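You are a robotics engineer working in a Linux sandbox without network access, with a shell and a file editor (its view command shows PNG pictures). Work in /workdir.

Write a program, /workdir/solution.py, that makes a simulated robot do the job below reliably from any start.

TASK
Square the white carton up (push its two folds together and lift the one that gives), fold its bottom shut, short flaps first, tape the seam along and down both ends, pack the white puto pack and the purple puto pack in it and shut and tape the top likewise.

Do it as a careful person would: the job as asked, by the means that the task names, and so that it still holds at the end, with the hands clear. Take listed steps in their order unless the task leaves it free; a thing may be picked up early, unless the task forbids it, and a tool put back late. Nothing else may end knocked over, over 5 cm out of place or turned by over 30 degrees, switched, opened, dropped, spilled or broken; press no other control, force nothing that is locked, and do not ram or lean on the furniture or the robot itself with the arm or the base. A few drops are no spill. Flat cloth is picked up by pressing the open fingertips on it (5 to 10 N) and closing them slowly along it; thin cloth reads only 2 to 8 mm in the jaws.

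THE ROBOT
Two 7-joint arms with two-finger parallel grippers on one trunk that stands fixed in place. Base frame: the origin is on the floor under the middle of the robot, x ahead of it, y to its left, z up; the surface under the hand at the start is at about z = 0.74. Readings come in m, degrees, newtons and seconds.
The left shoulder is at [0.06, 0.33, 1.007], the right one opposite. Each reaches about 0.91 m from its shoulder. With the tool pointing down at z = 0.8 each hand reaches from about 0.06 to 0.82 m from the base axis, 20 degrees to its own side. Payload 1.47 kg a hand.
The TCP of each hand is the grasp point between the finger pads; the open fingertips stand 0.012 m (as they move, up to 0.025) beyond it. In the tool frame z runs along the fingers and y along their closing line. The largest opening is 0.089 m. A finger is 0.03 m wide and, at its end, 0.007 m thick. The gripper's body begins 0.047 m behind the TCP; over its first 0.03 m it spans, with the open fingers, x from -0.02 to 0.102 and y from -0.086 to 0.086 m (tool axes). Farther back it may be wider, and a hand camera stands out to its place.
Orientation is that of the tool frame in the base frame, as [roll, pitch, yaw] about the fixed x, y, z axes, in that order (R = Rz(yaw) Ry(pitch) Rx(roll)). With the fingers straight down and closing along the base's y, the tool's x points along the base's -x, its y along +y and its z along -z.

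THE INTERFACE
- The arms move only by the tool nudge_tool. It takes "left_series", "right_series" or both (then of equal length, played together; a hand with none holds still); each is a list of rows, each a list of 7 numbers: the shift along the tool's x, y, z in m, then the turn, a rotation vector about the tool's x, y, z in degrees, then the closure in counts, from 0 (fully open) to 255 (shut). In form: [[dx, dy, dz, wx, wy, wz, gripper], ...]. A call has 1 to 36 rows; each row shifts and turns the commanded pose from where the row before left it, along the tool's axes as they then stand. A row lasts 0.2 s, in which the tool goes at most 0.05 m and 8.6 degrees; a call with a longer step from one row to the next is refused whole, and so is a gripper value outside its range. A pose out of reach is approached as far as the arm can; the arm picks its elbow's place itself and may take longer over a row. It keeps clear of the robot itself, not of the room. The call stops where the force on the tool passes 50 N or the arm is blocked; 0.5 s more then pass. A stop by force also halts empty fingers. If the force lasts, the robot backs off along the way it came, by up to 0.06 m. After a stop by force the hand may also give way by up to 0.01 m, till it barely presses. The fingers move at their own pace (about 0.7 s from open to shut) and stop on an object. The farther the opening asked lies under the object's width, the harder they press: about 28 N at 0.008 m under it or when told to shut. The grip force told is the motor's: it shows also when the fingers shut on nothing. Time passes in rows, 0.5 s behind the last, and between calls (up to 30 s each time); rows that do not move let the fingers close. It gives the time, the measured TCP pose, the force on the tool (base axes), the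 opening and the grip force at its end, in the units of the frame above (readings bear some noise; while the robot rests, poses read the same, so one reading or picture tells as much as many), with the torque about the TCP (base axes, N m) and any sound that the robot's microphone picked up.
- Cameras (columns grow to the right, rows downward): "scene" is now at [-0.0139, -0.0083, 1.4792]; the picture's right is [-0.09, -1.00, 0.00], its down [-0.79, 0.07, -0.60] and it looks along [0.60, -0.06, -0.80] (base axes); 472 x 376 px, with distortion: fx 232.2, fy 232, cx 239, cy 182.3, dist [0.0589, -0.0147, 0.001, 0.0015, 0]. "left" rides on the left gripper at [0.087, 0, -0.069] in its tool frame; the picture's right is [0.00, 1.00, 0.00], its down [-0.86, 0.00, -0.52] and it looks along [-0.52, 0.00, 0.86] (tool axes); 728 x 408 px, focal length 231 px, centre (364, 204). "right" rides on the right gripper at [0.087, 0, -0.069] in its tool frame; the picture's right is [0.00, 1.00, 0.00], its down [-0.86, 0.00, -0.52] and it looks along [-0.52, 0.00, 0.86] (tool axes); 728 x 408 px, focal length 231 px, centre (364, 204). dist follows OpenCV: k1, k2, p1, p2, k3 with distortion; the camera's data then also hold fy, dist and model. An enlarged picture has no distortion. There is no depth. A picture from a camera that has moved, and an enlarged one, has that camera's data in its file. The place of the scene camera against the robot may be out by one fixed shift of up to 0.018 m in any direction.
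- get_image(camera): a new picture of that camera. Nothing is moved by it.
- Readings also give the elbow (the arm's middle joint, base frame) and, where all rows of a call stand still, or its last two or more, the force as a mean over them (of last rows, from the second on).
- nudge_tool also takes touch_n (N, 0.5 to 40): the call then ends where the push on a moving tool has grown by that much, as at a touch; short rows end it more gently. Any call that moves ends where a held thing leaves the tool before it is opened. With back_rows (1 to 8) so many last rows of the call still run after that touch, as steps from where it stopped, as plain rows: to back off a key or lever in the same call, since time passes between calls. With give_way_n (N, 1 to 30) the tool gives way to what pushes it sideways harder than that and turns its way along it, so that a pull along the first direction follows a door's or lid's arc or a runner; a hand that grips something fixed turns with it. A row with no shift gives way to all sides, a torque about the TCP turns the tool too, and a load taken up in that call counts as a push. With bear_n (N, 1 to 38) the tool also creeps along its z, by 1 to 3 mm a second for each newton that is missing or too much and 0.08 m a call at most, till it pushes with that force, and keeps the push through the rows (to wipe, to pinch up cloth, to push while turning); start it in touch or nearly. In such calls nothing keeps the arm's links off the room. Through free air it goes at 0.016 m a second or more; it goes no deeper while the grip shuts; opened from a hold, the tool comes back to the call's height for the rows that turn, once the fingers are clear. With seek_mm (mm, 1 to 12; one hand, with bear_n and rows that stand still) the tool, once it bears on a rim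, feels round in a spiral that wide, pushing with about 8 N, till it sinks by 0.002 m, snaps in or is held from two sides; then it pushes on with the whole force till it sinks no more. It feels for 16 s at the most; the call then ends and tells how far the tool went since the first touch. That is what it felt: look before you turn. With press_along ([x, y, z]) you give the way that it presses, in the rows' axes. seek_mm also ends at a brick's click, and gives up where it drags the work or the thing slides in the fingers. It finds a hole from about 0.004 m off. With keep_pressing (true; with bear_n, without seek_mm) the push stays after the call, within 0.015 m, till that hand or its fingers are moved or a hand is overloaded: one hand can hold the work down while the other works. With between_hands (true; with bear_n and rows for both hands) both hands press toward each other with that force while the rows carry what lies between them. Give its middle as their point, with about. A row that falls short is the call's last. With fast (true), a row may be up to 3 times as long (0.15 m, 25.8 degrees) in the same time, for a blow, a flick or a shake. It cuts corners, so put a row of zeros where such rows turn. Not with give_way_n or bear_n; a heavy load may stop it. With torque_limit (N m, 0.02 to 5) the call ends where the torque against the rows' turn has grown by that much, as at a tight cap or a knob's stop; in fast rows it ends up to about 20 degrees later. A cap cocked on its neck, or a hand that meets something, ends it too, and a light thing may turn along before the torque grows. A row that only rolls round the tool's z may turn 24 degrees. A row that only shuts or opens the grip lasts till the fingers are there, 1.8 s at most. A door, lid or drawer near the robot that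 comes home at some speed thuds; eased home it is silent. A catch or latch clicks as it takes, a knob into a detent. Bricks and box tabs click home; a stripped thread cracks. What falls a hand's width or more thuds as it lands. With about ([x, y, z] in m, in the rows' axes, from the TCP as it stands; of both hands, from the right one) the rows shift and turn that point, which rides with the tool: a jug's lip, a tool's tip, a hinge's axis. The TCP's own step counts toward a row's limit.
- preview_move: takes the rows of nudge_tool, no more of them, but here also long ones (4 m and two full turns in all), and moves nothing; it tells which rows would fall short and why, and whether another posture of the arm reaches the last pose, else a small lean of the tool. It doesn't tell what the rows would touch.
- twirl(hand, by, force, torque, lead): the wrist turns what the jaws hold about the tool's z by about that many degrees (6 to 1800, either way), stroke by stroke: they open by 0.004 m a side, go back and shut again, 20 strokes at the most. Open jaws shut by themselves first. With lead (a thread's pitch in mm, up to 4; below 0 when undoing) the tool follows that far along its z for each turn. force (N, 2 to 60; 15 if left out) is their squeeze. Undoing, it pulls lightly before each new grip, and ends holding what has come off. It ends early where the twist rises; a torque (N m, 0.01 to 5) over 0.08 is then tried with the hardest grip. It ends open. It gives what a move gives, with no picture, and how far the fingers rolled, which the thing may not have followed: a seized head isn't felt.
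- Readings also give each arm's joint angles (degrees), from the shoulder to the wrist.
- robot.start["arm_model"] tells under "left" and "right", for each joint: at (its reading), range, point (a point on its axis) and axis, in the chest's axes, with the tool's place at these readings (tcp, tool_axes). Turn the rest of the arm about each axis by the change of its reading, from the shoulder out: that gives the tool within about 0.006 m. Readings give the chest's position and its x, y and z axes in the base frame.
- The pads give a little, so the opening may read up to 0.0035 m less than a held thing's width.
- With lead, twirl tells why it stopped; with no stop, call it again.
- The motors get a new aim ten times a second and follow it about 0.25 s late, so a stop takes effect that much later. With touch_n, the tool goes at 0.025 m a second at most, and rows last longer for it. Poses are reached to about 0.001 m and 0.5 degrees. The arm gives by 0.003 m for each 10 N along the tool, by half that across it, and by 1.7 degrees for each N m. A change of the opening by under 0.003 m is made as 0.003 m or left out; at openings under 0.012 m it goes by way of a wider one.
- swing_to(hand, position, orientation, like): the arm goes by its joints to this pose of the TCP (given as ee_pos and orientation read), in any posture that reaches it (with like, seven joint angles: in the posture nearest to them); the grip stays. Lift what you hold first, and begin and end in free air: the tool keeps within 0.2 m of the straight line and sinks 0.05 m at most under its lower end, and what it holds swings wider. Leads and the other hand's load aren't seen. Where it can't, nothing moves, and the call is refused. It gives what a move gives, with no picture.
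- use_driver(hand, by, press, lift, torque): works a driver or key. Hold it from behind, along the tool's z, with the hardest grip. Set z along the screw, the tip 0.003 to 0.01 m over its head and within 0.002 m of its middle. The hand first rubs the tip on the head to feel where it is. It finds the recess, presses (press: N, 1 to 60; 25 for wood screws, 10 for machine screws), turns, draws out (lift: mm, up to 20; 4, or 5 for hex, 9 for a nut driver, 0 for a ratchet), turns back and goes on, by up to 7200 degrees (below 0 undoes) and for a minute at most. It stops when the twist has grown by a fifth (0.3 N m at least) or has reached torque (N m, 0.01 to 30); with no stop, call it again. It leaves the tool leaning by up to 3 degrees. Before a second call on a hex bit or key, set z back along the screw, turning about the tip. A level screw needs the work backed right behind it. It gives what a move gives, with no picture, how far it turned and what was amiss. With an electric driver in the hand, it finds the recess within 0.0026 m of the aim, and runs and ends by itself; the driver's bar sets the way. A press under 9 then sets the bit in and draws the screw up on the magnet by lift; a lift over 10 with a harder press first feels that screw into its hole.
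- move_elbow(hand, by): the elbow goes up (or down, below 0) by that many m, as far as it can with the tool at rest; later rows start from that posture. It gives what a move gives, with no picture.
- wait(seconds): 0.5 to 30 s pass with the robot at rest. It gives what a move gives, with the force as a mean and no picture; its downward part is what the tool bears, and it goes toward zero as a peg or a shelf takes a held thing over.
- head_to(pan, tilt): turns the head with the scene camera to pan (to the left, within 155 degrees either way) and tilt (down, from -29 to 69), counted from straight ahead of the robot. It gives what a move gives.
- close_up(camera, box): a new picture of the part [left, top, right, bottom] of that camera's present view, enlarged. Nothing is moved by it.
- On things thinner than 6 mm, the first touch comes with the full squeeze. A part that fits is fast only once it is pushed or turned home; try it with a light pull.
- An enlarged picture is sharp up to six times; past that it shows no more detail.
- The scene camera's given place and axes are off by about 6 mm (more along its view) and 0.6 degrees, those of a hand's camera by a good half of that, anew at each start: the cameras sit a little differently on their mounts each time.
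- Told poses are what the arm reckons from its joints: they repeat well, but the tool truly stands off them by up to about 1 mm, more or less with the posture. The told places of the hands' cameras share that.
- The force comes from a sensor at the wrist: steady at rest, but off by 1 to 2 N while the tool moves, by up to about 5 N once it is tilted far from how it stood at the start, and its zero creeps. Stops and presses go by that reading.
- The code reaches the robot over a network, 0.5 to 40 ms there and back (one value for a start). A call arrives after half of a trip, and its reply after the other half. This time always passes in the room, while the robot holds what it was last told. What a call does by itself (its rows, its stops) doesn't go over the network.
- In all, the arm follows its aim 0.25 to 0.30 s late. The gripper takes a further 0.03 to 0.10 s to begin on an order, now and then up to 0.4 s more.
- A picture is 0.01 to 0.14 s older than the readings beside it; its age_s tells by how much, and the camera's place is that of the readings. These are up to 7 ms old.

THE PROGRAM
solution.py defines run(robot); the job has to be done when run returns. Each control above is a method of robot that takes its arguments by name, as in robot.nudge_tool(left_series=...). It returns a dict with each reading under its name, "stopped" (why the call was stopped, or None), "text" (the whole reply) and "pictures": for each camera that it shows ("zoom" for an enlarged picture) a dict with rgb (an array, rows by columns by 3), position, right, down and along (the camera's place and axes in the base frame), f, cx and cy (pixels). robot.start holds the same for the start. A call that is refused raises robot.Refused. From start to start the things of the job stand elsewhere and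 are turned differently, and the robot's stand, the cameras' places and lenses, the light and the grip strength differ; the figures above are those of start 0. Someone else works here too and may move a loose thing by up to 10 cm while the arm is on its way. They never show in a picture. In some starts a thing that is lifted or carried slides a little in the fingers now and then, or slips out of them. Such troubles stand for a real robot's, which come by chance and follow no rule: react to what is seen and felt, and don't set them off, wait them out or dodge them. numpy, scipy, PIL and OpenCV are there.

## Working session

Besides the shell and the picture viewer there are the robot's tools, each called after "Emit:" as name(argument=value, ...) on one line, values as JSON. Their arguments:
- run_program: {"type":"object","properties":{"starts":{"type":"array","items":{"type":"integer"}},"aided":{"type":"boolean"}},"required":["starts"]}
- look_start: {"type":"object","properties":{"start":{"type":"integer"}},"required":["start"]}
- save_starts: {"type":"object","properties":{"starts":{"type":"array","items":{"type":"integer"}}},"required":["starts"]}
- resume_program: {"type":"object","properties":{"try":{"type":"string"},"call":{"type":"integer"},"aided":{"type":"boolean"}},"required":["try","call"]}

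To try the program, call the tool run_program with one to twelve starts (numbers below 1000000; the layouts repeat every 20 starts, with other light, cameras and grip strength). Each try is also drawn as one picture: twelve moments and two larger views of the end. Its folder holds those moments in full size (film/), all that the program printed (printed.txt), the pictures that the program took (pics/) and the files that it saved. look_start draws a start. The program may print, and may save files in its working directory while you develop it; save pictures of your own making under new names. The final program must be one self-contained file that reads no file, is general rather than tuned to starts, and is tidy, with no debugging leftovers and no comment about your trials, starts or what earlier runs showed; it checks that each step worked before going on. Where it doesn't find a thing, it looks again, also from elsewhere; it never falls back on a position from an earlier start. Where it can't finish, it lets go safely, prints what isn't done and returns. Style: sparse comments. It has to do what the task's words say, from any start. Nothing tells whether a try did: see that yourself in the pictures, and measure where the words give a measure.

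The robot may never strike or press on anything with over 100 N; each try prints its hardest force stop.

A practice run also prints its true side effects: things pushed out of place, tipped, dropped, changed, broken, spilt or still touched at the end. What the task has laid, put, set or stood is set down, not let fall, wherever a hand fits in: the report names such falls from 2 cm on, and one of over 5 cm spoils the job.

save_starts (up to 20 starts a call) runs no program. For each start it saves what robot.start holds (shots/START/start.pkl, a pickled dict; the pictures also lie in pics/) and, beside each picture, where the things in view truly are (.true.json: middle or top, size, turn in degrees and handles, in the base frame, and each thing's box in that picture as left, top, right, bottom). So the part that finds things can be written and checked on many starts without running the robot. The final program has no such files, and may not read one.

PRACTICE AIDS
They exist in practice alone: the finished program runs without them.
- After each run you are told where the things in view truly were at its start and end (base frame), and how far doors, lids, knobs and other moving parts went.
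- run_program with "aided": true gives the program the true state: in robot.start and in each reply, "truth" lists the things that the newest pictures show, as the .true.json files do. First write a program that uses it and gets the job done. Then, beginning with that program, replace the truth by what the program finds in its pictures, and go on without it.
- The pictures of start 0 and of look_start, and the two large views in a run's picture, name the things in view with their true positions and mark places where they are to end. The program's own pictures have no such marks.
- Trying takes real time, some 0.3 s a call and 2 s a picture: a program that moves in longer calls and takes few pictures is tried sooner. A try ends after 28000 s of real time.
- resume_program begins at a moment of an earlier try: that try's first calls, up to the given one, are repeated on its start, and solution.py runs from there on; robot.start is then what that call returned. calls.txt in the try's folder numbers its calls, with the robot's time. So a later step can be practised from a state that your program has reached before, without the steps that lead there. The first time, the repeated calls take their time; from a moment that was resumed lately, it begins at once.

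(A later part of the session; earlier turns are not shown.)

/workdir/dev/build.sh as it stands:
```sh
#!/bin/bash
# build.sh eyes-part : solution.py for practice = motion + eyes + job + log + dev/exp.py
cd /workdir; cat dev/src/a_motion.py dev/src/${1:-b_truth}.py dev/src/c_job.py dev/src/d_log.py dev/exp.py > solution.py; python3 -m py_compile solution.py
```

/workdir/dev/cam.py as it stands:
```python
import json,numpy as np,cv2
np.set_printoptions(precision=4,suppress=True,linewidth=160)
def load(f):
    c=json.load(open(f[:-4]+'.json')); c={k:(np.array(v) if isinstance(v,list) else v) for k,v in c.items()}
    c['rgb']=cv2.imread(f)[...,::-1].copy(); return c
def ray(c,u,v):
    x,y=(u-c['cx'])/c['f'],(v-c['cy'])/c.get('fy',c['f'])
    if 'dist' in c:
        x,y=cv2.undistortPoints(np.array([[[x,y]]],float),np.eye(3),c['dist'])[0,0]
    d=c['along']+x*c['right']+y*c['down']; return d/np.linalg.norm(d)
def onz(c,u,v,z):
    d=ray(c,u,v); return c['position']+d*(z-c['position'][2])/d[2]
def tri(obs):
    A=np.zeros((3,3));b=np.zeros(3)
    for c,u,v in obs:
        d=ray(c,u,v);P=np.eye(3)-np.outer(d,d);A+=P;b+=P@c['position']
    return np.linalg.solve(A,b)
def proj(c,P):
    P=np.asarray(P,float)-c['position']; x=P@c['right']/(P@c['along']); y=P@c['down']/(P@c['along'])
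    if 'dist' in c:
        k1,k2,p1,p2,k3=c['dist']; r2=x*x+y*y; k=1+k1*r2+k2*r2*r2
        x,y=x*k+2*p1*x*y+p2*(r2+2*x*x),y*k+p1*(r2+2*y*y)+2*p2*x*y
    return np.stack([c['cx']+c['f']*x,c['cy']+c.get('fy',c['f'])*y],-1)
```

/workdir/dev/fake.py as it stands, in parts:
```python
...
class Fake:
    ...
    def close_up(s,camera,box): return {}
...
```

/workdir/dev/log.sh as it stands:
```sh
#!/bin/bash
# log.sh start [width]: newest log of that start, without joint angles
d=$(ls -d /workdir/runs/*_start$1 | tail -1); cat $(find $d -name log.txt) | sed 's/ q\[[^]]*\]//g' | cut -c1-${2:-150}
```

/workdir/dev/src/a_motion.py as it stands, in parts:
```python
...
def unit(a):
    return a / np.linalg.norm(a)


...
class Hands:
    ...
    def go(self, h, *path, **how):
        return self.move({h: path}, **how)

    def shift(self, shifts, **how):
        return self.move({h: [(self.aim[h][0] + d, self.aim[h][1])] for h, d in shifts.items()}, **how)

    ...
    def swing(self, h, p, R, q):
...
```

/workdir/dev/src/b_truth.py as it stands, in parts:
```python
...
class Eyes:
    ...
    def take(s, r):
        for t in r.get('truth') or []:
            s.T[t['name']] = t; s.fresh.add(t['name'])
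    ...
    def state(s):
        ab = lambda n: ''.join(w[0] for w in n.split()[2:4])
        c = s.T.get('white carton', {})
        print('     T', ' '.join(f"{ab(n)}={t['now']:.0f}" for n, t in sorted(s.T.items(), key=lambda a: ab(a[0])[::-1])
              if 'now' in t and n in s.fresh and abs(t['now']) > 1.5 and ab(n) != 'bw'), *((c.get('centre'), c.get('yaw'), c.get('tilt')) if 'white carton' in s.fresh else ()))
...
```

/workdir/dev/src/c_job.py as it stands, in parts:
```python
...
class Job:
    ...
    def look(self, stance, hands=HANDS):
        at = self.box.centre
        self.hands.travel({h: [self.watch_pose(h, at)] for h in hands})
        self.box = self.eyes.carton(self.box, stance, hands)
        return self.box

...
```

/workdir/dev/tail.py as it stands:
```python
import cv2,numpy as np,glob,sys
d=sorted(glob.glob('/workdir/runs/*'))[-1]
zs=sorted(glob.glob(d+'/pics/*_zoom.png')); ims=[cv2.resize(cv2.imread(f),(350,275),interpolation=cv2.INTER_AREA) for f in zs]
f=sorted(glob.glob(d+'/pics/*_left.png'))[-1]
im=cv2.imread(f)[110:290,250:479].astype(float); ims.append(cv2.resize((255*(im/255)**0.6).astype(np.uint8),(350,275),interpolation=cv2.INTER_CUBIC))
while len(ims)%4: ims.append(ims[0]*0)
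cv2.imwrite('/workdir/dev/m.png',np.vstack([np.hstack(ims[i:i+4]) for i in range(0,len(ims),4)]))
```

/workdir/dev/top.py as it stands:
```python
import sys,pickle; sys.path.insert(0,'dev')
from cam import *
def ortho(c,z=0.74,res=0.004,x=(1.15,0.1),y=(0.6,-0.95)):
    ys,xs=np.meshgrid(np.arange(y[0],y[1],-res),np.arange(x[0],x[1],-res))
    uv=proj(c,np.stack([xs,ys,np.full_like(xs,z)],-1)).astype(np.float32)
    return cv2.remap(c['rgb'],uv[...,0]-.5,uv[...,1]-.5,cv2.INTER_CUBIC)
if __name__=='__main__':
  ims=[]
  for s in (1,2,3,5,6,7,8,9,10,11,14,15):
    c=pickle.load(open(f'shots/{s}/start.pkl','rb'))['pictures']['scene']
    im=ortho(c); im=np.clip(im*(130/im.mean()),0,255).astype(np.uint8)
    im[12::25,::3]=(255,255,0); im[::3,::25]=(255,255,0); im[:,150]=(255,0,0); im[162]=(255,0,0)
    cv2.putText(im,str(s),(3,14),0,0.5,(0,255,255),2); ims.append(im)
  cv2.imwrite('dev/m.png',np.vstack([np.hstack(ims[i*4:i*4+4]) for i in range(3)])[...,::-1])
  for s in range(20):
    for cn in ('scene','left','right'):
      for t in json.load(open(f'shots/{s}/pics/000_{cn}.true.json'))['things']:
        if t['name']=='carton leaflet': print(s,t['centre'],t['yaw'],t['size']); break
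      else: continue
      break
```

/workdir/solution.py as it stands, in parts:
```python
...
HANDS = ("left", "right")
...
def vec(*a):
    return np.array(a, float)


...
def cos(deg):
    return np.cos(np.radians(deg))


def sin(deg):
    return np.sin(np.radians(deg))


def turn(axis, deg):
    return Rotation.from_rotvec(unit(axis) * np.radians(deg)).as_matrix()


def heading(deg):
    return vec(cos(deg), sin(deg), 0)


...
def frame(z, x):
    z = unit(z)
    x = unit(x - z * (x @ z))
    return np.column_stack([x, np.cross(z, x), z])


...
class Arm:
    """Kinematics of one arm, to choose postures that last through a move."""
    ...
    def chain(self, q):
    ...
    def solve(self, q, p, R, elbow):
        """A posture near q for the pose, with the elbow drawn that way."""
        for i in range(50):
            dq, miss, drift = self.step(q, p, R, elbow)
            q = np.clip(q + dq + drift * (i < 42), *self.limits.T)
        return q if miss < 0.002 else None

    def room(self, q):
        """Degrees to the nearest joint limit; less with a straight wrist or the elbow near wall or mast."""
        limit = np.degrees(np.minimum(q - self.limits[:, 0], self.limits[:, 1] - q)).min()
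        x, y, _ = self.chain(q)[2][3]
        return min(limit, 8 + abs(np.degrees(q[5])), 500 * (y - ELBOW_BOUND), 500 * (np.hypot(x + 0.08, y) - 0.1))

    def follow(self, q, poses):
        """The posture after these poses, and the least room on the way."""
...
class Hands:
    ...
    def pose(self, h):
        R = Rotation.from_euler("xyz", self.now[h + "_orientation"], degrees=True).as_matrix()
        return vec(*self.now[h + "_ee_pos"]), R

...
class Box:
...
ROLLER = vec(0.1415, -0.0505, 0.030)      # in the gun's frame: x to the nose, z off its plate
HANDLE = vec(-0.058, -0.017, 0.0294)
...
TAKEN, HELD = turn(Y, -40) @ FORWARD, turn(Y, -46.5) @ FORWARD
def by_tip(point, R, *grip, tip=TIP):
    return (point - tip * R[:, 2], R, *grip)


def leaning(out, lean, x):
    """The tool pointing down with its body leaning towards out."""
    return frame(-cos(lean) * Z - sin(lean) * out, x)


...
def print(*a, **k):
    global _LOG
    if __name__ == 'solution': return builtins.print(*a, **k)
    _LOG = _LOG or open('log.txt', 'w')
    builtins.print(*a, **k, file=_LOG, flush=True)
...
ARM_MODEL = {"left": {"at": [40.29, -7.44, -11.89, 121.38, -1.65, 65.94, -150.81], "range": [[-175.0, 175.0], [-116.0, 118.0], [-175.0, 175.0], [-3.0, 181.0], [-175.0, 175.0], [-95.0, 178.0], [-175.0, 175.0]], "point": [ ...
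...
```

Emit:
resume_program(try="042_start6", call=142, aided=true)

```text
start 6: the program ran to its end; ended at 312 s after 38 calls; force stops 0; side effects: tape gun is still touched; picture: runs/047_start6/film.png
truly, at the start (base frame, m): white carton middle [0.516, -0.015, 0.741], turned -90.0 degrees; white puto pack middle [0.546, 0.17, 0.762], turned -2.0 degrees; white carton inside top [0.471, -0.015, 0.818], turned -90.0 degrees; purple puto pack middle [0.616, 0.321, 0.762], turned -161.0 degrees; white carton back bottom flap middle [0.428, -0.165, 0.75], turned to 0.0 degrees (shut 90.0, open 0.0); white carton back wall middle [0.516, -0.165, 0.75], turned to 178.0 degrees (shut 90.0, open 0.0); white carton front bottom flap middle [0.428, -0.015, 0.741], turned to 0.0 degrees (shut 90.0, open 0.0); white carton back top flap middle [0.604, -0.165, 0.75], turned to 0.0 degrees (shut 90.0, open 0.0); white carton left bottom flap middle [0.431, 0.02, 0.748], turned to 0.0 degrees (shut 90.0, open 0.0); white carton left wall middle [0.516, 0.02, 0.748], turned to 2.0 degrees (shut 90.0, open 0.0); white carton front top flap middle [0.604, -0.015, 0.741], turned to 0.0 degrees (shut 90.0, open 0.0); white carton left top flap middle [0.601, 0.02, 0.748], turned to 0.0 degrees (shut 90.0, open 0.0); red tape gun middle [0.54, -0.416, 0.769], turned 10.0 degrees
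truly, at the end (base frame, m): white carton middle [0.405, -0.154, 0.865], turned -90.0 degrees; white puto pack middle [0.447, 0.405, 0.762], turned 0.0 degrees; white carton inside top [0.482, -0.153, 0.91], turned -90.0 degrees; purple puto pack middle [0.446, 0.544, 0.762], turned -180.0 degrees; red tape gun middle [0.48, -0.3, 1.116], turned -56.0 degrees; white carton left bottom flap middle [0.481, -0.079, 0.912], turned to 89.7 degrees (shut 90.0, open 0.0); white carton left wall middle [0.481, -0.041, 0.865], turned to 89.9 degrees (shut 90.0, open 0.0); white carton front bottom flap middle [0.443, -0.153, 0.915], turned to 90.0 degrees (shut 90.0, open 0.0); white carton back bottom flap middle [0.52, -0.153, 0.915], turned to 89.8 degrees (shut 90.0, open 0.0); white carton back wall middle [0.558, -0.153, 0.865], turned to 90.1 degrees (shut 90.0, open 0.0); white carton left top flap middle [0.481, -0.041, 0.781], turned to -0.0 degrees (shut 90.0, open 0.0); white carton front top flap middle [0.406, -0.154, 0.778], turned to 1.0 degrees (shut 90.0, open 0.0); white carton back top flap middle [0.558, -0.153, 0.778], turned to 1.3 degrees (shut 90.0, open 0.0)
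truly, parts that move: white carton back bottom flap turns from 90 (shut) to 0 (open) degrees: 0 at the start, 0 to 89.9 on the way, 89.8 at the end; white carton back wall turns from 90 (shut) to 0 (open) degrees: 178 at the start, 90.1 to 178 on the way, 90.1 at the end; white carton front bottom flap turns from 90 (shut) to 0 (open) degrees: 0 at the start, 0 to 90 on the way, 90 at the end; white carton back top flap turns from 90 (shut) to 0 (open) degrees: 0 at the start, 0 to 1.3 on the way, 1.3 at the end; white carton left bottom flap turns from 90 (shut) to 0 (open) degrees: 0 at the start, 0 to 89.7 on the way, 89.7 at the end; white carton left wall turns from 90 (shut) to 0 (open) degrees: 2 at the start, 2 to 89.9 on the way, 89.9 at the end; white carton front top flap turns from 90 (shut) to 0 (open) degrees: 0 at the start, 0 to 1 on the way, 1 at the end; white carton left top flap turns from 90 (shut) to 0 (open) degrees: 0 at the start, 0 to 0 on the way, -0 at the end
FAILED KeyError('white carton right wall') ['run:650', 'run:705', 'look:330', 'carton:289', 'P:275']
```

```bash
cd /workdir; dev/log.sh 6 170 | sed 's/bb=.*\[0/[0/' | tr '\n' '~' | sed 's/~\([-0-9.]* *[-0-9.]*\)~ *T/ <\1>/g' | tr '~' '\n'; python3 dev/tail.py
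```

```text
277 run:698 r[0.483 0.15 1.068] F[-0.4 0.8 -3.7]   <0.113 0.012> [0.405, -0.11, 0.865] -90.0 90
279 run:698 r[0.482 0.172 1.067] F[-0.4 0.2 -5.2]   <0.135 0.01> [0.405, -0.11, 0.865] -90.0 90
281 run:698 r[0.482 0.172 1.047] F[-0.3 0.2 -5.1]   <0.135 -0.01> [0.405, -0.11, 0.865] -90.0 90
282 run:698 r[0.482 0.172 1.027] F[-0.2 0.4 -4.8]   <0.135 -0.03> [0.405, -0.11, 0.865] -90.0 90
285 run:698 r[0.482 0.172 0.997] F[-0.5 0.4 -5.2]   <0.135 -0.06> [0.405, -0.11, 0.865] -90.0 90
286 run:698 r[0.482 0.165 0.997] F[-0.5 0.4 -5.2]   <0.128 -0.06> [0.405, -0.11, 0.865] -90.0 90
287 run:698 r[0.482 0.159 0.998] F[-0.5 0.7 -5.1]   <0.122 -0.06> [0.405, -0.116, 0.865] -90.0 90
288 run:698 r[0.482 0.153 0.997] F[-0.2 0.5 -5.1]   <0.116 -0.06> [0.405, -0.121, 0.865] -90.0 90
290 run:698 r[0.482 0.149 1.018] F[-0.3 0.6 -5.2]   <0.112 -0.04> [0.405, -0.125, 0.865] -90.0 90
291 run:698 r[0.481 0.145 1.038] F[-0.1 0.6 -5.1]   <0.108 -0.02> [0.405, -0.129, 0.865] -90.0 90
293 run:698 r[0.482 0.142 1.017] F[-0.3 0.3 -5 ]   <0.104 -0.04> [0.405, -0.132, 0.865] -90.0 90
295 run:698 r[0.482 0.137 0.997] F[-0.2 0.6 -5.2]   <0.1 -0.06> [0.405, -0.137, 0.865] -90.0 90
297 run:700 r[0.482 0.093 1.032] F[-0.3 0.3 -5.1]   <40> [0.405, -0.139, 0.865] -90.0 90
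299 run:700 r[0.481 0.045 1.052] F[-0.3 0.4 -5.4]   <25> [0.405, -0.154, 0.865] -90.0 90
301 run:701 r[0.482 0.095 1.051] F[-0.4 0 -4.9] !! heard: snap  
     T [0.405, -0.154, 0.865] -90.0 90
303 run:703 r[0.482 0.104 1.17 ] F[-0.2 0.1 -5.2]  
305 run:703 r[0.482 -0.107 1.179] F[-0.4 0.4 -4.6]  
307 run:703 r[0.482 -0.283 1.176] F[-0.3 -0.6 -5 ] e[0 11 -0] !! right hand out of reach, approached as far as the arm can: row 7 (row 7: joint 1, 7 at its end (1 is at t
310 run:704 l[0.35 0.452 1.099] F[0.2 0.1 -0.3]  
312 look:329 l[0.479 0.149 1.082] F[-0.6 0.3 0.2]  
     T [0.405, -0.154, 0.865] -90.0 90
Traceback (most recent call last):
  File "solution.py", line 650, in run
    try: fn(robot)
         

^^^^^^^
  File "solution.py", line 705, in run
    j.look('inverted', ['left'])
    





^^^^^^^^^^^^^^^^^^^^^^
  File "solution.py", line 330, in look
    self.box = self.eyes.carton(self.box, stance, hands)
               















^^^^^^^^^^^^^^^^^^^^^^^^^
  File "solution.py", line 289, in carton
    a, b = s.P('left wall'), s.P('right wall')
                             


^^^^^^^^^^^^^^
  File "solution.py", line 275, in P
    def P(s, n): return vec(*s.T['white carton ' + n]['centre'])
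                             


^^^^^^^^^^^^^^^^^^^^^
KeyError: 'white carton right wall'
```

View /workdir/dev/m.png

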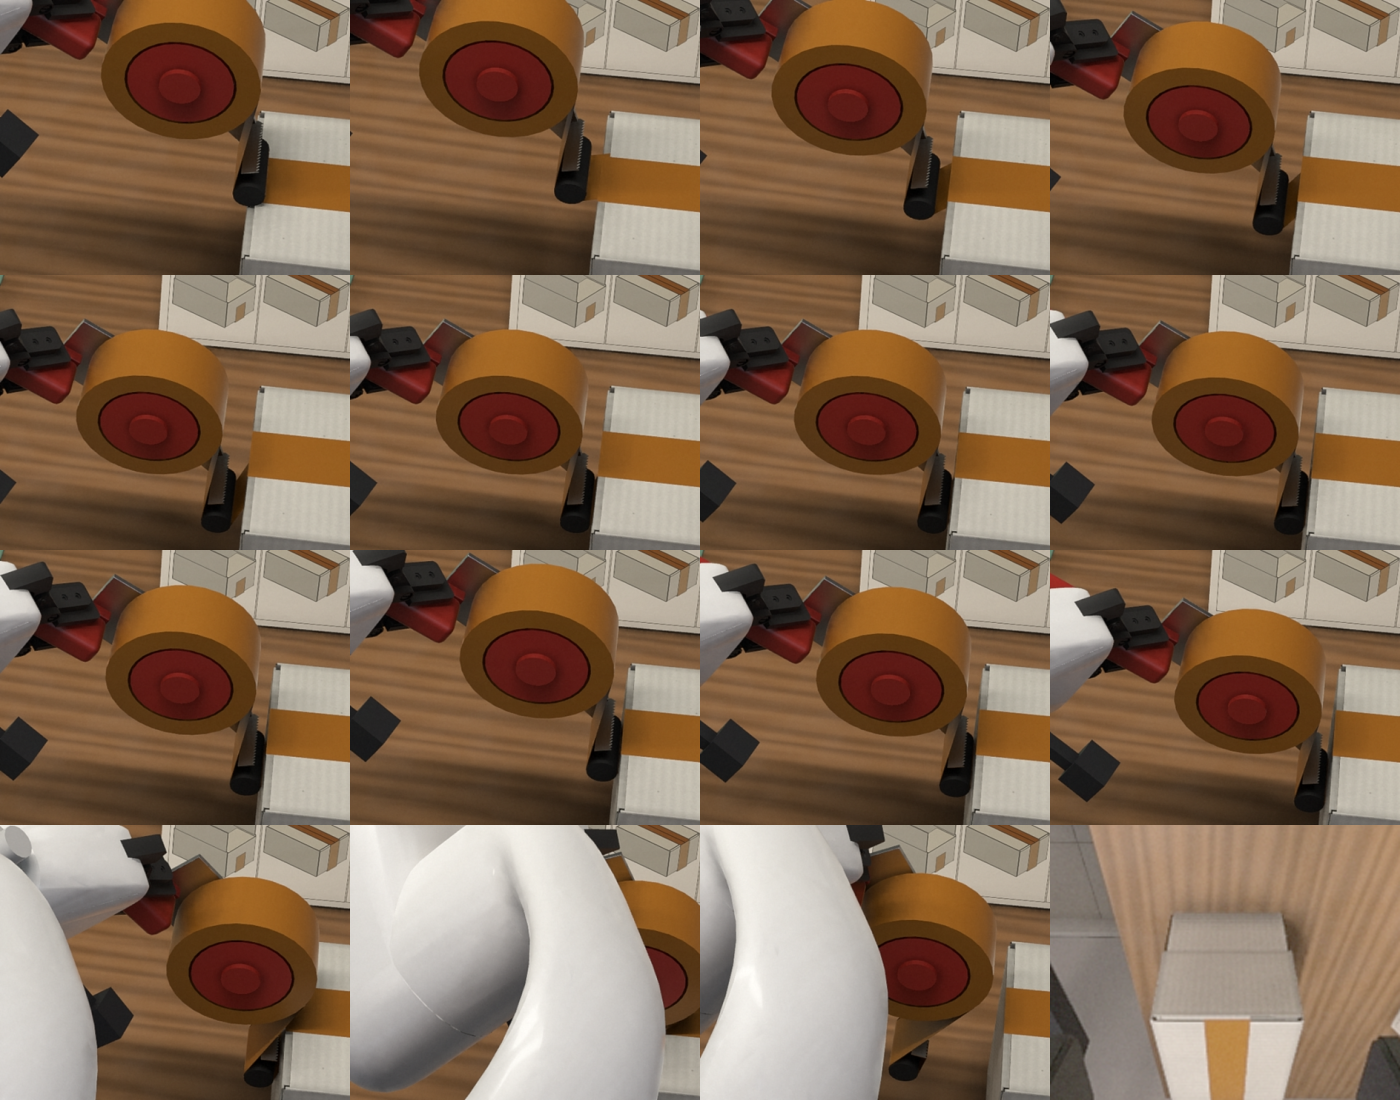

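```bash
cd /workdir
cat dev/fake.py; cat > dev/ik5.py <<'E'
import sys,itertools; sys.path.insert(0,'/workdir')
from solution import *
import solution as S
chest=vec(0,0,1.007); A={h:Arm(ARM_MODEL[h],chest) for h in HANDS}
def caps(h,q):
    p,R,P,ax=A[h].chain(q)
    k=P[4]+ax[4]*((P[3]-P[4])@ax[4])*.85
    return [(P[0],P[2],.06),(P[2],P[3],.06),(P[3],k,.055),(k,P[4],.05),(P[4],P[6],.05),(P[6],p-.06*R[:,2],.05),(p-.06*R[:,2],p+.02*R[:,2],.02),(p-.08*R[:,2],p-.08*R[:,2]+.1*R[:,0],.02)]
def dist(a,b):
    s=np.linspace(0,1,12)[:,None]; best=(9,)
    for i,(p,q,r) in enumerate(a):
        for j,(u,v,w) in enumerate(b):
            d=np.linalg.norm((p+s*(q-p))[:,None]-(u+s*(v-u))[None],axis=2).min()-r-w
            best=min(best,(round(d,3),i,j))
    return best
def guncaps(p,R):
    G=R@HELD.T; o=p-G@HANDLE; W=lambda *a:o+G@vec(*a)
    return [(W(-.14,-.017,.03),W(-.02,-.017,.03),.02),(W(.1415,-.05,.01),W(.1415,-.05,.05),.014)]+[(W(.04+.03*cos(a),.0075+.03*sin(a),.028),W(.04+.03*cos(a+60),.0075+.03*sin(a+60),.028),.031) for a in range(0,360,60)]
if __name__=='__main__':
  for wx,st in itertools.product((.40,.48),('inverted','upright')):
    box=Box((wx,-.11),0,st); face=box.top+.0015*Z; end=.113
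    def gun(along, up, tilt):
        G = frame(-box.far, -sin(tilt) * box.left - cos(tilt) * Z)
        return face + along * box.left + up * Z - G @ (ROLLER - HANDLE), G @ HELD
    start=gun(-end-.035,.06,-2); q=A['right'].solve(np.radians([40,-54,-26,142,-42,50,-143]),*start,0*Z); Q=[]
    for g in ((-.13,-.06,-2),(-.055,.012,-2),(0,.012,20),(.05,.012,38),(.1,.012,54),(.125,0,54),(.125,-.06,54),(.132,-.06,28),(.15,-.06,30),(.16,.05,30)):
        q,m=A['right'].follow(q,[gun(*g)]); Q.append((q,caps('right',q)+guncaps(*gun(*g)),m))
    print(wx,st,'right room',min(x[2] for x in Q).round(0),np.degrees(Q[6][0]).round(0))
    res=[]
    for az,lean,(dx,dy),roll,el in itertools.product((30,45,60),(35,50,62),((.035,.02),(.045,.06)),(0,90,180,270),(20,55,90)):
        out=heading(az); R=leaning(out,lean,out)@turn(Z,roll); pose=by_tip(face+dx*box.far+dy*box.left,R,255)
        for r0 in (0,-110,110):
            q=A['left'].solve(np.radians([0,0,0,110,0,70,r0]),*pose[:2],cos(el)*Z+sin(el)*Y)
            if q is not None and A['left'].room(q)>10: break
        else: continue
        d=min(dist(caps('left',q),x[1]) for x in Q[4:])
        res.append((d,az,lean,dy,roll,el,round(A['left'].room(q)),np.degrees(q).round(0),A['left'].chain(q)[2][3].round(2)))
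    for r in sorted(res,key=lambda r:-r[0][0])[:6]: print('  ',*r)
E
time python3 dev/ik5.py
```

```text
"""Kinematic stand-in for the robot, to catch errors and reach problems offline."""
import sys,pickle,json,glob,numpy as np
sys.path.insert(0,'/workdir'); sys.path.insert(0,'/workdir/dev')
import solution as M
from scipy.spatial.transform import Rotation as Rot
import ik3
from lay import truth
class Fake:
    class Refused(Exception): pass
    def __init__(s,n):
        s.start=pickle.load(open(f'/workdir/shots/{n}/start.pkl','rb')); s.T=truth(n); s.start['truth']=list(s.T.values())
        s.arm={h:M.Arm(s.start['arm_model'][h],np.array([0,0,1.007])) for h in M.HANDS}
        s.q={h:np.radians(s.start[h+'_joint angles']) for h in M.HANDS}; s.g={h:0 for h in M.HANDS}; s.t=0; s.worst={}
        s.cmd={h:s.arm[h].chain(s.q[h])[:2] for h in M.HANDS}; s.wall=-0.62 if 'red tape gun' not in s.T else max(-.82,s.T['red tape gun']['centre'][1]-.21)
    def note(s,k,v):
        w=M._where().split(':')[0]; 
        if v[0]<s.worst.get((w,k),(9e9,))[0]: s.worst[w,k]=(*v,M._where())
    def check(s):
        for h in M.HANDS:
            m,j=ik3.margin(h,s.q[h][None]); s.note('lim',(m,h,j)); s.note('clr',(*ik3.clear(h,s.q[h],s.wall),h))
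        a,b=(ik3.caps(h,s.q[h]) for h in M.HANDS)
        s.note('arms',min((ik3.segd(*a[i][:2],*b[k][:2])-a[i][2]-b[k][2],i,k) for i in a for k in b))
    def reply(s,stopped=None):
        r=dict(stopped=stopped,time=s.t)
        for h in M.HANDS:
            p,R=s.arm[h].chain(s.q[h])[:2]; gap=0.0887*(1-s.g[h]/255)
            if s.g[h]==125: gap=.055
            if s.g[h]==255 and h=='right': gap=.021
            r.update({h+'_ee_pos':p,h+'_orientation':Rot.from_matrix(R).as_euler('xyz',degrees=True),h+'_wrist_force':[0,0,0],h+'_finger_gap':gap,h+'_joint angles':np.degrees(s.q[h]),h+'_grip_force':0})
        return r
    def nudge_tool(s,touch_n=None,**k):
        n=len(next(iter(k.values()))); assert 1<=n<=36
        for i in range(int(n*0.55) if touch_n else n):
            for h in M.HANDS:
                if h+'_series' in k:
                    r=np.array(k[h+'_series'][i]); assert np.linalg.norm(r[:3])<=.05 and np.linalg.norm(r[3:6])<=8.6 and 0<=r[6]<=255
                    p,R=s.cmd[h]; s.cmd[h]=(p+R@r[:3],R@Rot.from_rotvec(r[3:6],degrees=True).as_matrix()); s.g[h]=r[6]
                    for _ in range(3): s.q[h]=np.clip(s.q[h]+s.arm[h].step(s.q[h],*s.cmd[h])[0],*s.arm[h].limits.T)
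            s.t+=.2
            if i%3==2 or i==n-1: s.check()
        s.t+=.5
        return s.reply('the force on the tool changed by as much as was asked' if touch_n else None)
    def swing_to(s,hand,position,orientation,like):
        s.cmd[hand]=(np.array(position),Rot.from_euler('xyz',orientation,degrees=True).as_matrix()); q0=s.q[hand]
        for a in np.linspace(0,1,8): s.q[hand]=q0+a*(np.radians(like)-q0); s.check()
        s.t+=4; return s.reply()
    def wait(s,seconds): s.t+=seconds; return s.reply()
    def get_image(s,camera): return {}
    def close_up(s,camera,box): return {}
def whole(j):
    j.survey(); j.clear_packs(); j.slide_flat(); j.square(); j.look('lying'); j.tip_over('inverted'); j.shut('inverted')
    j.tip_over('lying'); j.look('lying'); j.tip_over('upright'); j.look('upright'); j.pack('white',1); j.look('upright'); j.pack('purple',-1); j.shut('upright')
if __name__=='__main__':
    import io,contextlib
    M.Eyes.carton=lambda s,old,stance,hands:M.Box(old.centre,old.yaw,stance)
    M.Eyes.pack=lambda s,n,old:old
    for n in map(int,sys.argv[1:]):
        r=Fake(n)
        if 'red tape gun' not in r.T: r.start['truth'].append(dict(name='red tape gun',centre=[r.T['white carton left wall']['centre'][0]+.08,-.56],yaw=15)); r.wall=-.77
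        o=io.StringIO()
        with contextlib.redirect_stdout(o):
            try: whole(M.Job(r)); e=''
            except M.Trouble as x: e=str(x)+' | '+o.getvalue().splitlines()[-1]
        open(f'/tmp/fake{n}.txt','w').write(o.getvalue())
        print(n,f'{r.t:.0f}s',o.getvalue().count('SW'),'swings',e,[(k[1],round(float(v[0]),3),*v[1:]) for k,v in r.worst.items() if v[0]<{'lim':8,'clr':.015,'arms':.015}[k[1]]],flush=True)
0.4 inverted right room 18.0 [  61.   46.   27.   65.  -72.  113. -120.]
   (np.float64(0.014), 6, 9) 30 50 0.06 0 90 38 [-19.  80.  91.  79. -31.  92.  92.] [0.35 0.38 1.06]
   (np.float64(0.014), 6, 9) 30 50 0.06 90 90 38 [-19.  80.  91.  79. -31.  92.   2.] [0.35 0.38 1.06]
   (np.float64(0.014), 6, 9) 30 50 0.06 180 90 38 [-19.  80.  91.  79. -31.  92. -88.] [0.35 0.38 1.06]
   (np.float64(0.014), 6, 9) 30 62 0.06 0 90 33 [-18.  85.  90.  73. -23.  95.  89.] [0.35 0.37 1.03]
   (np.float64(0.014), 6, 9) 30 62 0.06 90 90 33 [-18.  85.  90.  73. -23.  95.  -1.] [0.35 0.37 1.03]
   (np.float64(0.014), 6, 9) 30 62 0.06 180 90 33 [-18.  85.  90.  73. -23.  95. -91.] [0.35 0.37 1.03]
0.4 upright right room 9.0 [  62.   50.   24.   69.  -70.  108. -113.]
   (np.float64(0.016), 1, 4) 30 50 0.02 0 90 30 [-15.  88.  89.  78. -37.  87.  92.] [0.36 0.35 1.02]
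   (np.float64(0.016), 1, 4) 30 50 0.02 90 90 30 [-15.  88.  89.  78. -37.  87.   2.] [0.36 0.35 1.02]
   (np.float64(0.016), 1, 4) 30 50 0.02 180 90 30 [-15.  88.  88.  78. -37.  87. -88.] [0.36 0.35 1.02]
   (np.float64(0.014), 6, 9) 30 50 0.06 0 90 30 [-20.  88.  89.  81. -37.  89.  90.] [0.35 0.38 1.02]
   (np.float64(0.014), 6, 9) 30 50 0.06 90 90 30 [-20.  88.  89.  81. -37.  89.   0.] [0.35 0.38 1.02]
   (np.float64(0.014), 6, 9) 30 50 0.06 180 90 30 [-20.  88.  89.  81. -37.  89. -90.] [0.35 0.38 1.02]
0.48 inverted right room 29.0 [  65.   51.    9.   55.  -66.  103. -129.]
   (np.float64(0.012), 6, 9) 45 62 0.06 0 90 32 [-19.  86.  89.  66. -24.  88.  92.] [0.35 0.37 1.03]
   (np.float64(0.012), 6, 9) 45 62 0.06 90 90 32 [-19.  86.  89.  66. -24.  88.   2.] [0.35 0.37 1.03]
   (np.float64(0.012), 6, 9) 45 62 0.06 180 90 32 [-19.  86.  89.  66. -24.  88. -88.] [0.35 0.37 1.03]
   (np.float64(0.005), 3, 8) 45 50 0.06 0 90 37 [-19.  81.  91.  70. -32.  87.  97.] [0.35 0.37 1.05]
   (np.float64(0.005), 3, 8) 45 50 0.06 90 90 37 [-19.  81.  91.  70. -32.  87.   7.] [0.35 0.37 1.05]
   (np.float64(0.005), 3, 8) 45 50 0.06 180 90 37 [-19.  81.  91.  70. -32.  87. -83.] [0.35 0.37 1.05]
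0.48 upright right room 23.0 [  65.   54.    8.   60.  -65.   99. -122.]
   (np.float64(0.012), 6, 9) 45 62 0.06 0 90 26 [-19.  92.  87.  67. -28.  86.  88.] [0.35 0.38 0.99]
   (np.float64(0.012), 6, 9) 45 62 0.06 90 90 26 [-19.  92.  87.  67. -29.  86.  -2.] [0.35 0.38 0.99]
   (np.float64(0.012), 6, 9) 45 62 0.06 180 90 26 [-19.  92.  87.  67. -28.  86. -92.] [0.35 0.38 0.99]
   (np.float64(0.004), 3, 8) 45 50 0.06 0 90 30 [-20.  88.  88.  73. -38.  83.  94.] [0.35 0.38 1.02]
   (np.float64(0.004), 3, 8) 45 50 0.06 90 90 30 [-20.  88.  88.  73. -38.  83.   4.] [0.35 0.38 1.02]
   (np.float64(0.004), 3, 8) 45 50 0.06 180 90 30 [-20.  88.  88.  73. -38.  83. -86.] [0.35 0.38 1.02]
real	0m45.744s
user	0m45.520s
sys	0m0.142s
```

```bash
cd /workdir; cat > dev/ik6.py <<'E'
import sys,itertools; sys.path.insert(0,'/workdir/dev')
from ik5 import *
from multiprocessing import Pool
s=np.linspace(0,1,9)[:,None]
def balls(c): return np.vstack([np.c_[p+s*(q-p),np.full(9,r)] for p,q,r in c])
def D(a,b):
    d=np.linalg.norm(a[:,None,:3]-b[None,:,:3],axis=2)-a[:,None,3]-b[None,:,3]; i,j=np.unravel_index(d.argmin(),d.shape); return round(float(d.min()),3),int(i//9),int(j//9%16)
def job(a):
    al,wy,wx,st=a
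    box=Box((wx,wy),al,st); face=box.top+.0015*Z; end=.113
    def gun(along, up, tilt):
        G = frame(-box.far, -sin(tilt) * box.left - cos(tilt) * Z)
        return face + along * box.left + up * Z - G @ (ROLLER - HANDLE), G @ HELD
    path=[gun(*g) for g in ((-.148,.06,-2),(-.13,-.06,-2),(-.055,.012,-2),(0,.012,20),(.05,.012,36),(.1,.012,50),(.125,0,50),(.125,-.06,50),(.132,-.06,28),(.15,-.06,30))]
    best=(-99,None)
    for q0 in ([40,-54,-26,142,-42,50,-143],[0,-30,30,138,30,25,134],[0,0,0,110,0,70,-110],[0,0,0,110,0,70,110],[0,0,0,110,0,70,0]):
      for e in (0*Z,Z,unit(Z+.5*Y),unit(Z-.5*Y)):
        q=A['right'].solve(np.radians(q0),*path[0],e)
        if q is None: continue
        m=A['right'].follow(q,path)[1]
        if m>best[0]: best=(m,q)
      if best[0]>15: break
    if best[0]<3: return a,'right no',round(best[0])
    q=best[1]; B=[]
    for g in path:
        q=A['right'].follow(q,[g])[0]; B.append(balls(caps('right',q)+guncaps(*g)))
    B=np.vstack(B[5:]); res=[]
    for az,lean,dy,el in itertools.product((0,20,40),(25,40,55),(0,.05),(30,65,100)):
        out=heading(al+az); R=leaning(out,lean,out); pose=by_tip(face+.04*box.far+dy*box.left,R,255)
        q=A['left'].solve(np.radians([0,0,0,110,0,70,0]),*pose[:2],cos(el)*Z+sin(el)*Y)
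        if q is None or A['left'].room(q)<10: continue
        res.append((D(balls(caps('left',q)),B),az,lean,dy,el))
    return a,round(best[0]),np.degrees(best[1]).round(0),sorted(res)[::-1][:2]
with Pool(2) as P:
    for r in P.imap(job,list(itertools.product((0,15,30,45),(-.11,-.18),(.40,.48),('inverted','upright')))): print(*r,flush=True)
E
time OMP_NUM_THREADS=1 python3 dev/ik6.py
```

```text
(0, -0.11, 0.4, 'inverted') 18 [  41.  -62.  -17.  143.  -37.   60. -144.] [((0.025, 5, 10), 40, 55, 0, 100), ((0.017, 3, 8), 40, 40, 0, 100)]
(0, -0.11, 0.4, 'upright') 9 [  38.  -66.  -21.  156.  -43.   51. -141.] [((0.025, 5, 10), 40, 55, 0, 100), ((0.02, 3, 8), 40, 40, 0, 100)]
(0, -0.11, 0.48, 'inverted') 29 [  44.  -47.  -26.  135.  -40.   50. -145.] [((0.009, 3, 8), 40, 55, 0.05, 100), ((-0.006, 3, 8), 40, 55, 0.05, 65)]
(0, -0.11, 0.48, 'upright') 23 [  41.  -47.  -30.  146.  -47.   39. -141.] [((0.007, 3, 8), 40, 55, 0.05, 100), ((-0.005, 3, 8), 40, 55, 0.05, 65)]
(0, -0.18, 0.4, 'inverted') 18 [  38.  -68.  -25.  142.  -40.   62. -154.] [((0.025, 5, 10), 40, 55, 0, 100), ((0.016, 3, 8), 40, 40, 0, 100)]
(0, -0.18, 0.4, 'upright') 9 [  34.  -72.  -30.  155.  -45.   53. -152.] [((0.025, 5, 10), 40, 55, 0, 100), ((0.021, 3, 8), 40, 40, 0, 100)]
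(0, -0.18, 0.48, 'inverted') 21 [  43.  -52.  -33.  134.  -42.   51. -154.] [((0.001, 3, 8), 40, 55, 0.05, 100), ((-0.008, 1, 4), 40, 55, 0.05, 65)]
(0, -0.18, 0.48, 'upright') 23 [  40.  -53.  -38.  146.  -48.   41. -151.] [((0.003, 1, 4), 40, 55, 0.05, 100), ((-0.008, 3, 8), 40, 55, 0.05, 65)]
(15, -0.11, 0.4, 'inverted') 13 [  48.  -57.  -29.  138.  -34.   52. -162.] [((0.047, 5, 10), 20, 55, 0, 100), ((0.047, 5, 10), 20, 55, 0, 65)]
(15, -0.11, 0.4, 'upright') 11 [  41.  -57.  -32.  151.  -36.   40. -164.] [((0.047, 5, 10), 20, 55, 0, 100), ((0.047, 5, 10), 20, 55, 0, 65)]
(15, -0.11, 0.48, 'inverted') 11 [  57.  -44.  -41.  128.  -36.   45. -164.] [((0.025, 5, 10), 40, 55, 0, 100), ((0.025, 5, 10), 40, 55, 0, 65)]
(15, -0.11, 0.48, 'upright') 14 [  56.  -43.  -46.  139.  -42.   34. -161.] [((0.025, 5, 10), 40, 55, 0, 100), ((0.025, 5, 10), 40, 55, 0, 65)]
(15, -0.18, 0.4, 'inverted') 4 [  48.  -63.  -36.  136.  -38.   57. -169.] [((0.047, 5, 10), 20, 55, 0, 100), ((0.047, 5, 10), 20, 55, 0, 65)]
(15, -0.18, 0.4, 'upright') 4 [  45.  -66.  -42.  148.  -44.   48. -168.] [((0.047, 5, 10), 20, 55, 0, 100), ((0.047, 5, 10), 20, 55, 0, 65)]
(15, -0.18, 0.48, 'inverted') right no 3
(15, -0.18, 0.48, 'upright') 5 [  55.  -50.  -52.  137.  -43.   38. -170.] [((0.025, 5, 10), 40, 55, 0, 100), ((0.025, 5, 10), 40, 55, 0, 65)]
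(30, -0.11, 0.4, 'inverted') right no 2
(30, -0.11, 0.4, 'upright') 4 [-52. -45.  36. 138.  67.  64. 109.] [((0.065, 5, 10), 0, 55, 0, 100), ((0.065, 5, 10), 0, 55, 0, 65)]
(30, -0.11, 0.48, 'inverted') 4 [-69. -33.  49. 115.  63.  67. 116.] [((0.047, 5, 10), 20, 55, 0, 100), ((0.047, 5, 10), 20, 55, 0, 65)]
(30, -0.11, 0.48, 'upright') 7 [-67. -32.  53. 125.  69.  58. 109.] [((0.047, 5, 10), 20, 55, 0, 100), ((0.047, 5, 10), 20, 55, 0, 65)]
(30, -0.18, 0.4, 'inverted') right no 3
(30, -0.18, 0.4, 'upright') right no -1
(30, -0.18, 0.48, 'inverted') right no 0
(30, -0.18, 0.48, 'upright') 6 [-76. -29.  53. 123.  68.  64. 102.] [((0.047, 5, 10), 20, 55, 0, 100), ((0.047, 5, 10), 20, 55, 0, 65)]
(45, -0.11, 0.4, 'inverted') 6 [ -6. -21.   4. 119.  40.  58. 119.] [((0.065, 5, 10), 0, 55, 0, 100), ((0.065, 5, 10), 0, 55, 0, 65)]
(45, -0.11, 0.4, 'upright') right no -1
(45, -0.11, 0.48, 'inverted') 20 [-49.  -8.  43. 104.  46.  60. 116.] [((0.065, 5, 10), 0, 55, 0, 100), ((0.065, 5, 10), 0, 55, 0, 65)]
(45, -0.11, 0.48, 'upright') 20 [-52.  -8.  48. 114.  51.  52. 107.] [((0.065, 5, 10), 0, 55, 0, 100), ((0.065, 5, 10), 0, 55, 0, 65)]
(45, -0.18, 0.4, 'inverted') 16 [-11. -19.  -2. 116.  40.  65. 111.] [((0.065, 5, 10), 0, 55, 0, 100), ((0.065, 5, 10), 0, 55, 0, 65)]
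(45, -0.18, 0.4, 'upright') 7 [-12. -19.  -0. 127.  45.  56. 103.] [((0.065, 5, 10), 0, 55, 0, 100), ((0.065, 5, 10), 0, 55, 0, 65)]
(45, -0.18, 0.48, 'inverted') 17 [-42.  -5.  29. 101.  44.  65. 111.] [((0.065, 5, 10), 0, 55, 0, 100), ((0.065, 5, 10), 0, 55, 0, 65)]
(45, -0.18, 0.48, 'upright') 21 [-37.  -4.  26. 112.  47.  56. 103.] [((0.065, 5, 10), 0, 55, 0, 100), ((0.065, 5, 10), 0, 55, 0, 65)]
real	0m37.384s
user	1m9.304s
sys	0m1.603s
```

```bash
cd /workdir; cat > dev/exp.py <<'E'


@guarded
def run(robot):
    global PEEK
    PEEK = True
    j=Job(robot); j.spot=vec(.476,-.11,0); j.box=Box((.481,-.110),0,'inverted')
    self=j; hands, box = self.hands, self.box
    face, end = box.top + 0.0015 * Z, 0.113
    def gun(along, up, tilt):
        G = frame(-box.far, -sin(tilt) * box.left - cos(tilt) * Z)
        return face + along * box.left + up * Z - G @ (ROLLER - HANDLE), G @ HELD
    hands.aim['right'] = gun(.098,.012,56)
    hands.go('right', gun(.1,.012,50))
    def see():
        j.eyes.fresh=set(); j.eyes.take(robot.close_up(camera='scene',box=[205,145,275,200])); j.eyes.state()
    out=heading(42); R=leaning(out,55,out)
    hold=lambda z,back=0: by_tip(face+.045*box.far+.05*box.left+z*Z-back*R[:,2],R,255)
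    w=vec(.55,.42,1.05),R
    q=hands.arms['left'].solve(np.radians([-19,86,89,66,-24,88,92]),*hold(0)[:2],0*Z)
    q=hands.arms['left'].follow(q,[hold(.03),hold(.03,.03),(hold(.03)[0]+vec(.04,.1,.04),R),w])[0]
    hands.swing('left',*w,q)
    hands.go('left',(hold(.03)[0]+vec(.04,.1,.04),R,255),hold(.03))
    hands.go('left',hold(0),touch=3,step=.003)
    hands.shift({'left':-.006*Z})
    robot.move_elbow(hand='right',by=-.15)
    for a,z in ((.113,.012),(.128,.009),(.13,-.004)):
        hands.go("right", gun(a,z,50), step=0.004); print(a,z); see()
    hands.go("right", gun(.11,-.004,50), step=0.002, touch=2)
    wall=(hands.aim['right'][0]-gun(0,0,50)[0])@box.left; print('wall',wall)
    for d,z in ((.005,-.004),(.005,-.02),(.005,-.04),(.005,-.062)):
        hands.go("right", gun(wall-d,z,50), step=0.004); print(d,z); see()
    for t,d in ((42,.005),(37,.004),(32,.003),(28,.002)):
        hands.go("right", gun(wall-d,-.062,t), twist=3); print(t); see()
    hands.go("right", gun(end + 0.035, -0.06, 30), step=0.006)
    see()
    hands.go("right", gun(end + 0.04, 0.06, 27)); 
    hands.go('left',hold(.03),(hold(.03)[0]+vec(.04,.1,.04),R),w)
    robot.move_elbow(hand='right',by=.2)
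    hands.go('right', gun(0, 0.06, 10)); hands.go('right', gun(-.1,.06,0))
    j.look('inverted', ['left'])
E
dev/build.sh; cat > dev/l2.sh <<'E'
#!/bin/bash
/workdir/dev/log.sh ${1:-6} 170 | grep -v '^ *[~^]*$' | sed 's/bb=.*\[0/[0/' | tr '\n' '@' | sed 's/@\([-0-9.]* *[-0-9.]*\)@ *T/ <\1>/g' | tr '@' '\n'
E
chmod +x dev/l2.sh
```

```text
(no output)
```

Emit:
resume_program(try="042_start6", call=142, aided=true)

```text
start 6: the program ran to its end; ended at 274 s after 2 calls; force stops 0; side effects: tape gun is still touched; picture: runs/048_start6/film.png
truly, at the start (base frame, m): white carton middle [0.516, -0.015, 0.741], turned -90.0 degrees; white puto pack middle [0.546, 0.17, 0.762], turned -2.0 degrees; white carton inside top [0.471, -0.015, 0.818], turned -90.0 degrees; purple puto pack middle [0.616, 0.321, 0.762], turned -161.0 degrees; white carton back bottom flap middle [0.428, -0.165, 0.75], turned to 0.0 degrees (shut 90.0, open 0.0); white carton back wall middle [0.516, -0.165, 0.75], turned to 178.0 degrees (shut 90.0, open 0.0); white carton front bottom flap middle [0.428, -0.015, 0.741], turned to 0.0 degrees (shut 90.0, open 0.0); white carton back top flap middle [0.604, -0.165, 0.75], turned to 0.0 degrees (shut 90.0, open 0.0); white carton left bottom flap middle [0.431, 0.02, 0.748], turned to 0.0 degrees (shut 90.0, open 0.0); white carton left wall middle [0.516, 0.02, 0.748], turned to 2.0 degrees (shut 90.0, open 0.0); white carton front top flap middle [0.604, -0.015, 0.741], turned to 0.0 degrees (shut 90.0, open 0.0); white carton left top flap middle [0.601, 0.02, 0.748], turned to 0.0 degrees (shut 90.0, open 0.0); red tape gun middle [0.54, -0.416, 0.769], turned 10.0 degrees
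truly, at the end (base frame, m): white carton middle [0.405, -0.11, 0.865], turned -90.0 degrees; white puto pack middle [0.447, 0.405, 0.762], turned 0.0 degrees; purple puto pack middle [0.446, 0.544, 0.762], turned -180.0 degrees; red tape gun middle [0.481, 0.064, 1.058], turned -90.0 degrees; white carton left bottom flap middle [0.482, -0.037, 0.912], turned to 89.7 degrees (shut 90.0, open 0.0); white carton left wall middle [0.482, 0.001, 0.865], turned to 89.9 degrees (shut 90.0, open 0.0); white carton front bottom flap middle [0.443, -0.11, 0.915], turned to 90.0 degrees (shut 90.0, open 0.0); white carton back bottom flap middle [0.52, -0.111, 0.915], turned to 89.9 degrees (shut 90.0, open 0.0); white carton left top flap middle [0.482, 0.001, 0.781], turned to -0.0 degrees (shut 90.0, open 0.0); white carton front top flap middle [0.406, -0.11, 0.778], turned to 1.0 degrees (shut 90.0, open 0.0)
truly, parts that move: white carton back bottom flap turns from 90 (shut) to 0 (open) degrees: 0 at the start, 0 to 89.9 on the way, 89.9 at the end; white carton back wall turns from 90 (shut) to 0 (open) degrees: 178 at the start, 90.1 to 178 on the way, 90.1 at the end; white carton front bottom flap turns from 90 (shut) to 0 (open) degrees: 0 at the start, 0 to 90 on the way, 90 at the end; white carton back top flap turns from 90 (shut) to 0 (open) degrees: 0 at the start, 0 to 0 on the way, 0 at the end; white carton left bottom flap turns from 90 (shut) to 0 (open) degrees: 0 at the start, 0 to 89.7 on the way, 89.7 at the end; white carton left wall turns from 90 (shut) to 0 (open) degrees: 2 at the start, 2 to 89.9 on the way, 89.9 at the end; white carton front top flap turns from 90 (shut) to 0 (open) degrees: 0 at the start, 0 to 1 on the way, 1 at the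 end; white carton left top flap turns from 90 (shut) to 0 (open) degrees: 0 at the start, 0 to 0 on the way, -0 at the end
FAILED Trouble("the left arm can't swing there: it found no way there; nothing moved") ['run:650', 'run:702', 'w:661', 'swing:210']
```

```bash
cd /workdir; dev/l2.sh; python3 dev/tail.py
```

```text
274 run:694 r[0.482 0.122 1.082] F[-0.5 0.1 -1.8] !! heard: rip  
274 run:702 SW l[0.201 0.68 1.1 ] F[0.3 0.1 -0.2] !! heard: rip  
Traceback (most recent call last):
  File "solution.py", line 207, in swing
    self.now = self.robot.swing_to(hand=h, position=p.tolist(), orientation=angles.tolist(),
Refused: it found no way there; nothing moved
During handling of the above exception, another exception occurred:
Traceback (most recent call last):
  File "solution.py", line 650, in run
    try: fn(robot)
  File "solution.py", line 702, in run
    hands.swing('left',*w,q)
  File "solution.py", line 661, in w
    return fn(self, *a, **k)
  File "solution.py", line 210, in swing
    raise Trouble(f"the {h} arm can't swing there: {why}")
<run_path>.Trouble: the left arm can't swing there: it found no way there; nothing movedTraceback (most recent call last):
  File "/workdir/dev/tail.py", line 4, in <module>
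    f=sorted(glob.glob(d+'/pics/*_left.png'))[-1]
      ~~~~~~~~~~~~~~~~~~~~~~~~~~~~~~~~~~~~~~~^^^^
IndexError: list index out of range
```

```bash
cd /workdir; cat dev/lay.py; cat dev/tab.py | head -30
```

```text
import sys,pickle,json,glob; sys.path.insert(0,'dev')
from cam import *
from top import ortho
def truth(s):
    T={}
    for f in glob.glob(f'shots/{s}/pics/*.true.json'):
        for t in json.load(open(f))['things']: T[t['name']]=t
    return T
if __name__=='__main__':
  ims=[]; res=0.004; x=(1.05,0.1); y=(0.75,-0.85)
  for s in range(20):
    T=truth(s); I=T.get('white carton inside')
    c=pickle.load(open(f'shots/{s}/start.pkl','rb'))['pictures']['scene']
    im=ortho(c,res=res,x=x,y=y); im=np.clip(im*(120/im.mean()),0,255).astype(np.uint8)
    px=lambda p:(int((y[0]-p[1])/res),int((x[0]-p[0])/res))
    def box(p,yaw,a,b,col):
        e=np.array([np.cos(np.radians(yaw)),np.sin(np.radians(yaw))]); n=np.array([-e[1],e[0]])
        cv2.polylines(im,[np.array([px(np.array(p[:2])+i*e+j*n) for i,j in ((a[0],b[0]),(a[1],b[0]),(a[1],b[1]),(a[0],b[1]))])],True,col)
    lw=T.get('white carton left wall'); bw=T.get('white carton back wall')
    if lw and bw:
        d=np.array(bw['centre'])-lw['centre']; yaw=np.degrees(np.arctan2(d[1],d[0])); box(lw['centre'],yaw,(-.075,.297),(-.125,.125),(255,0,255))
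        print(s,np.round(np.array(lw['centre'])+d*0.111/0.185,3)[:2],round(yaw))
    for n in ('white puto pack','purple puto pack'): box(T[n]['centre'],T[n]['yaw'],(-.098,.098),(-.028,.028),(0,255,255))
    if 'red tape gun' in T: box(T['red tape gun']['centre'],T['red tape gun']['yaw'],(-.154,.154),(-.063,.063),(255,0,0))
    im[12::25,::5]=(255,255,0); im[::5,12::25]=(255,255,0); im[::2,187]=(255,0,0); im[137,::2]=(255,0,0)
    cv2.putText(im,str(s),(3,14),0,0.5,(0,255,255),2); ims.append(im)
  cv2.imwrite('dev/m.png',np.vstack([np.hstack(ims[i*4:i*4+4]) for i in range(5)])[...,::-1])
import json,pickle,numpy as np,cv2
ims=[]
for s in range(20):
    T={}
    for c in ('scene','left','right'):
        for t in json.load(open(f'shots/{s}/pics/000_{c}.true.json'))['things']: T[t['name']]=t
    print(s,end=' ')
    for n in ('white carton','white puto pack','purple puto pack','red tape gun'):
        t=T.get(n)
        print(n.split()[0][:3]+n.split()[1][:3],t and (t['centre'],t['size'],t['yaw']),end=' ')
    print(T['white carton inside'])
    print('    others',[n for n in T if not n.startswith('white carton') and n not in ('white puto pack','purple puto pack','red tape gun')])
    st=pickle.load(open(f'shots/{s}/start.pkl','rb'))
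    ims.append(st['pictures']['scene']['rgb'][40:290,:])
M=np.vstack([np.hstack(ims[i*4:i*4+4]) for i in range(5)])
cv2.imwrite('dev/m.png',M[...,::-1])
```

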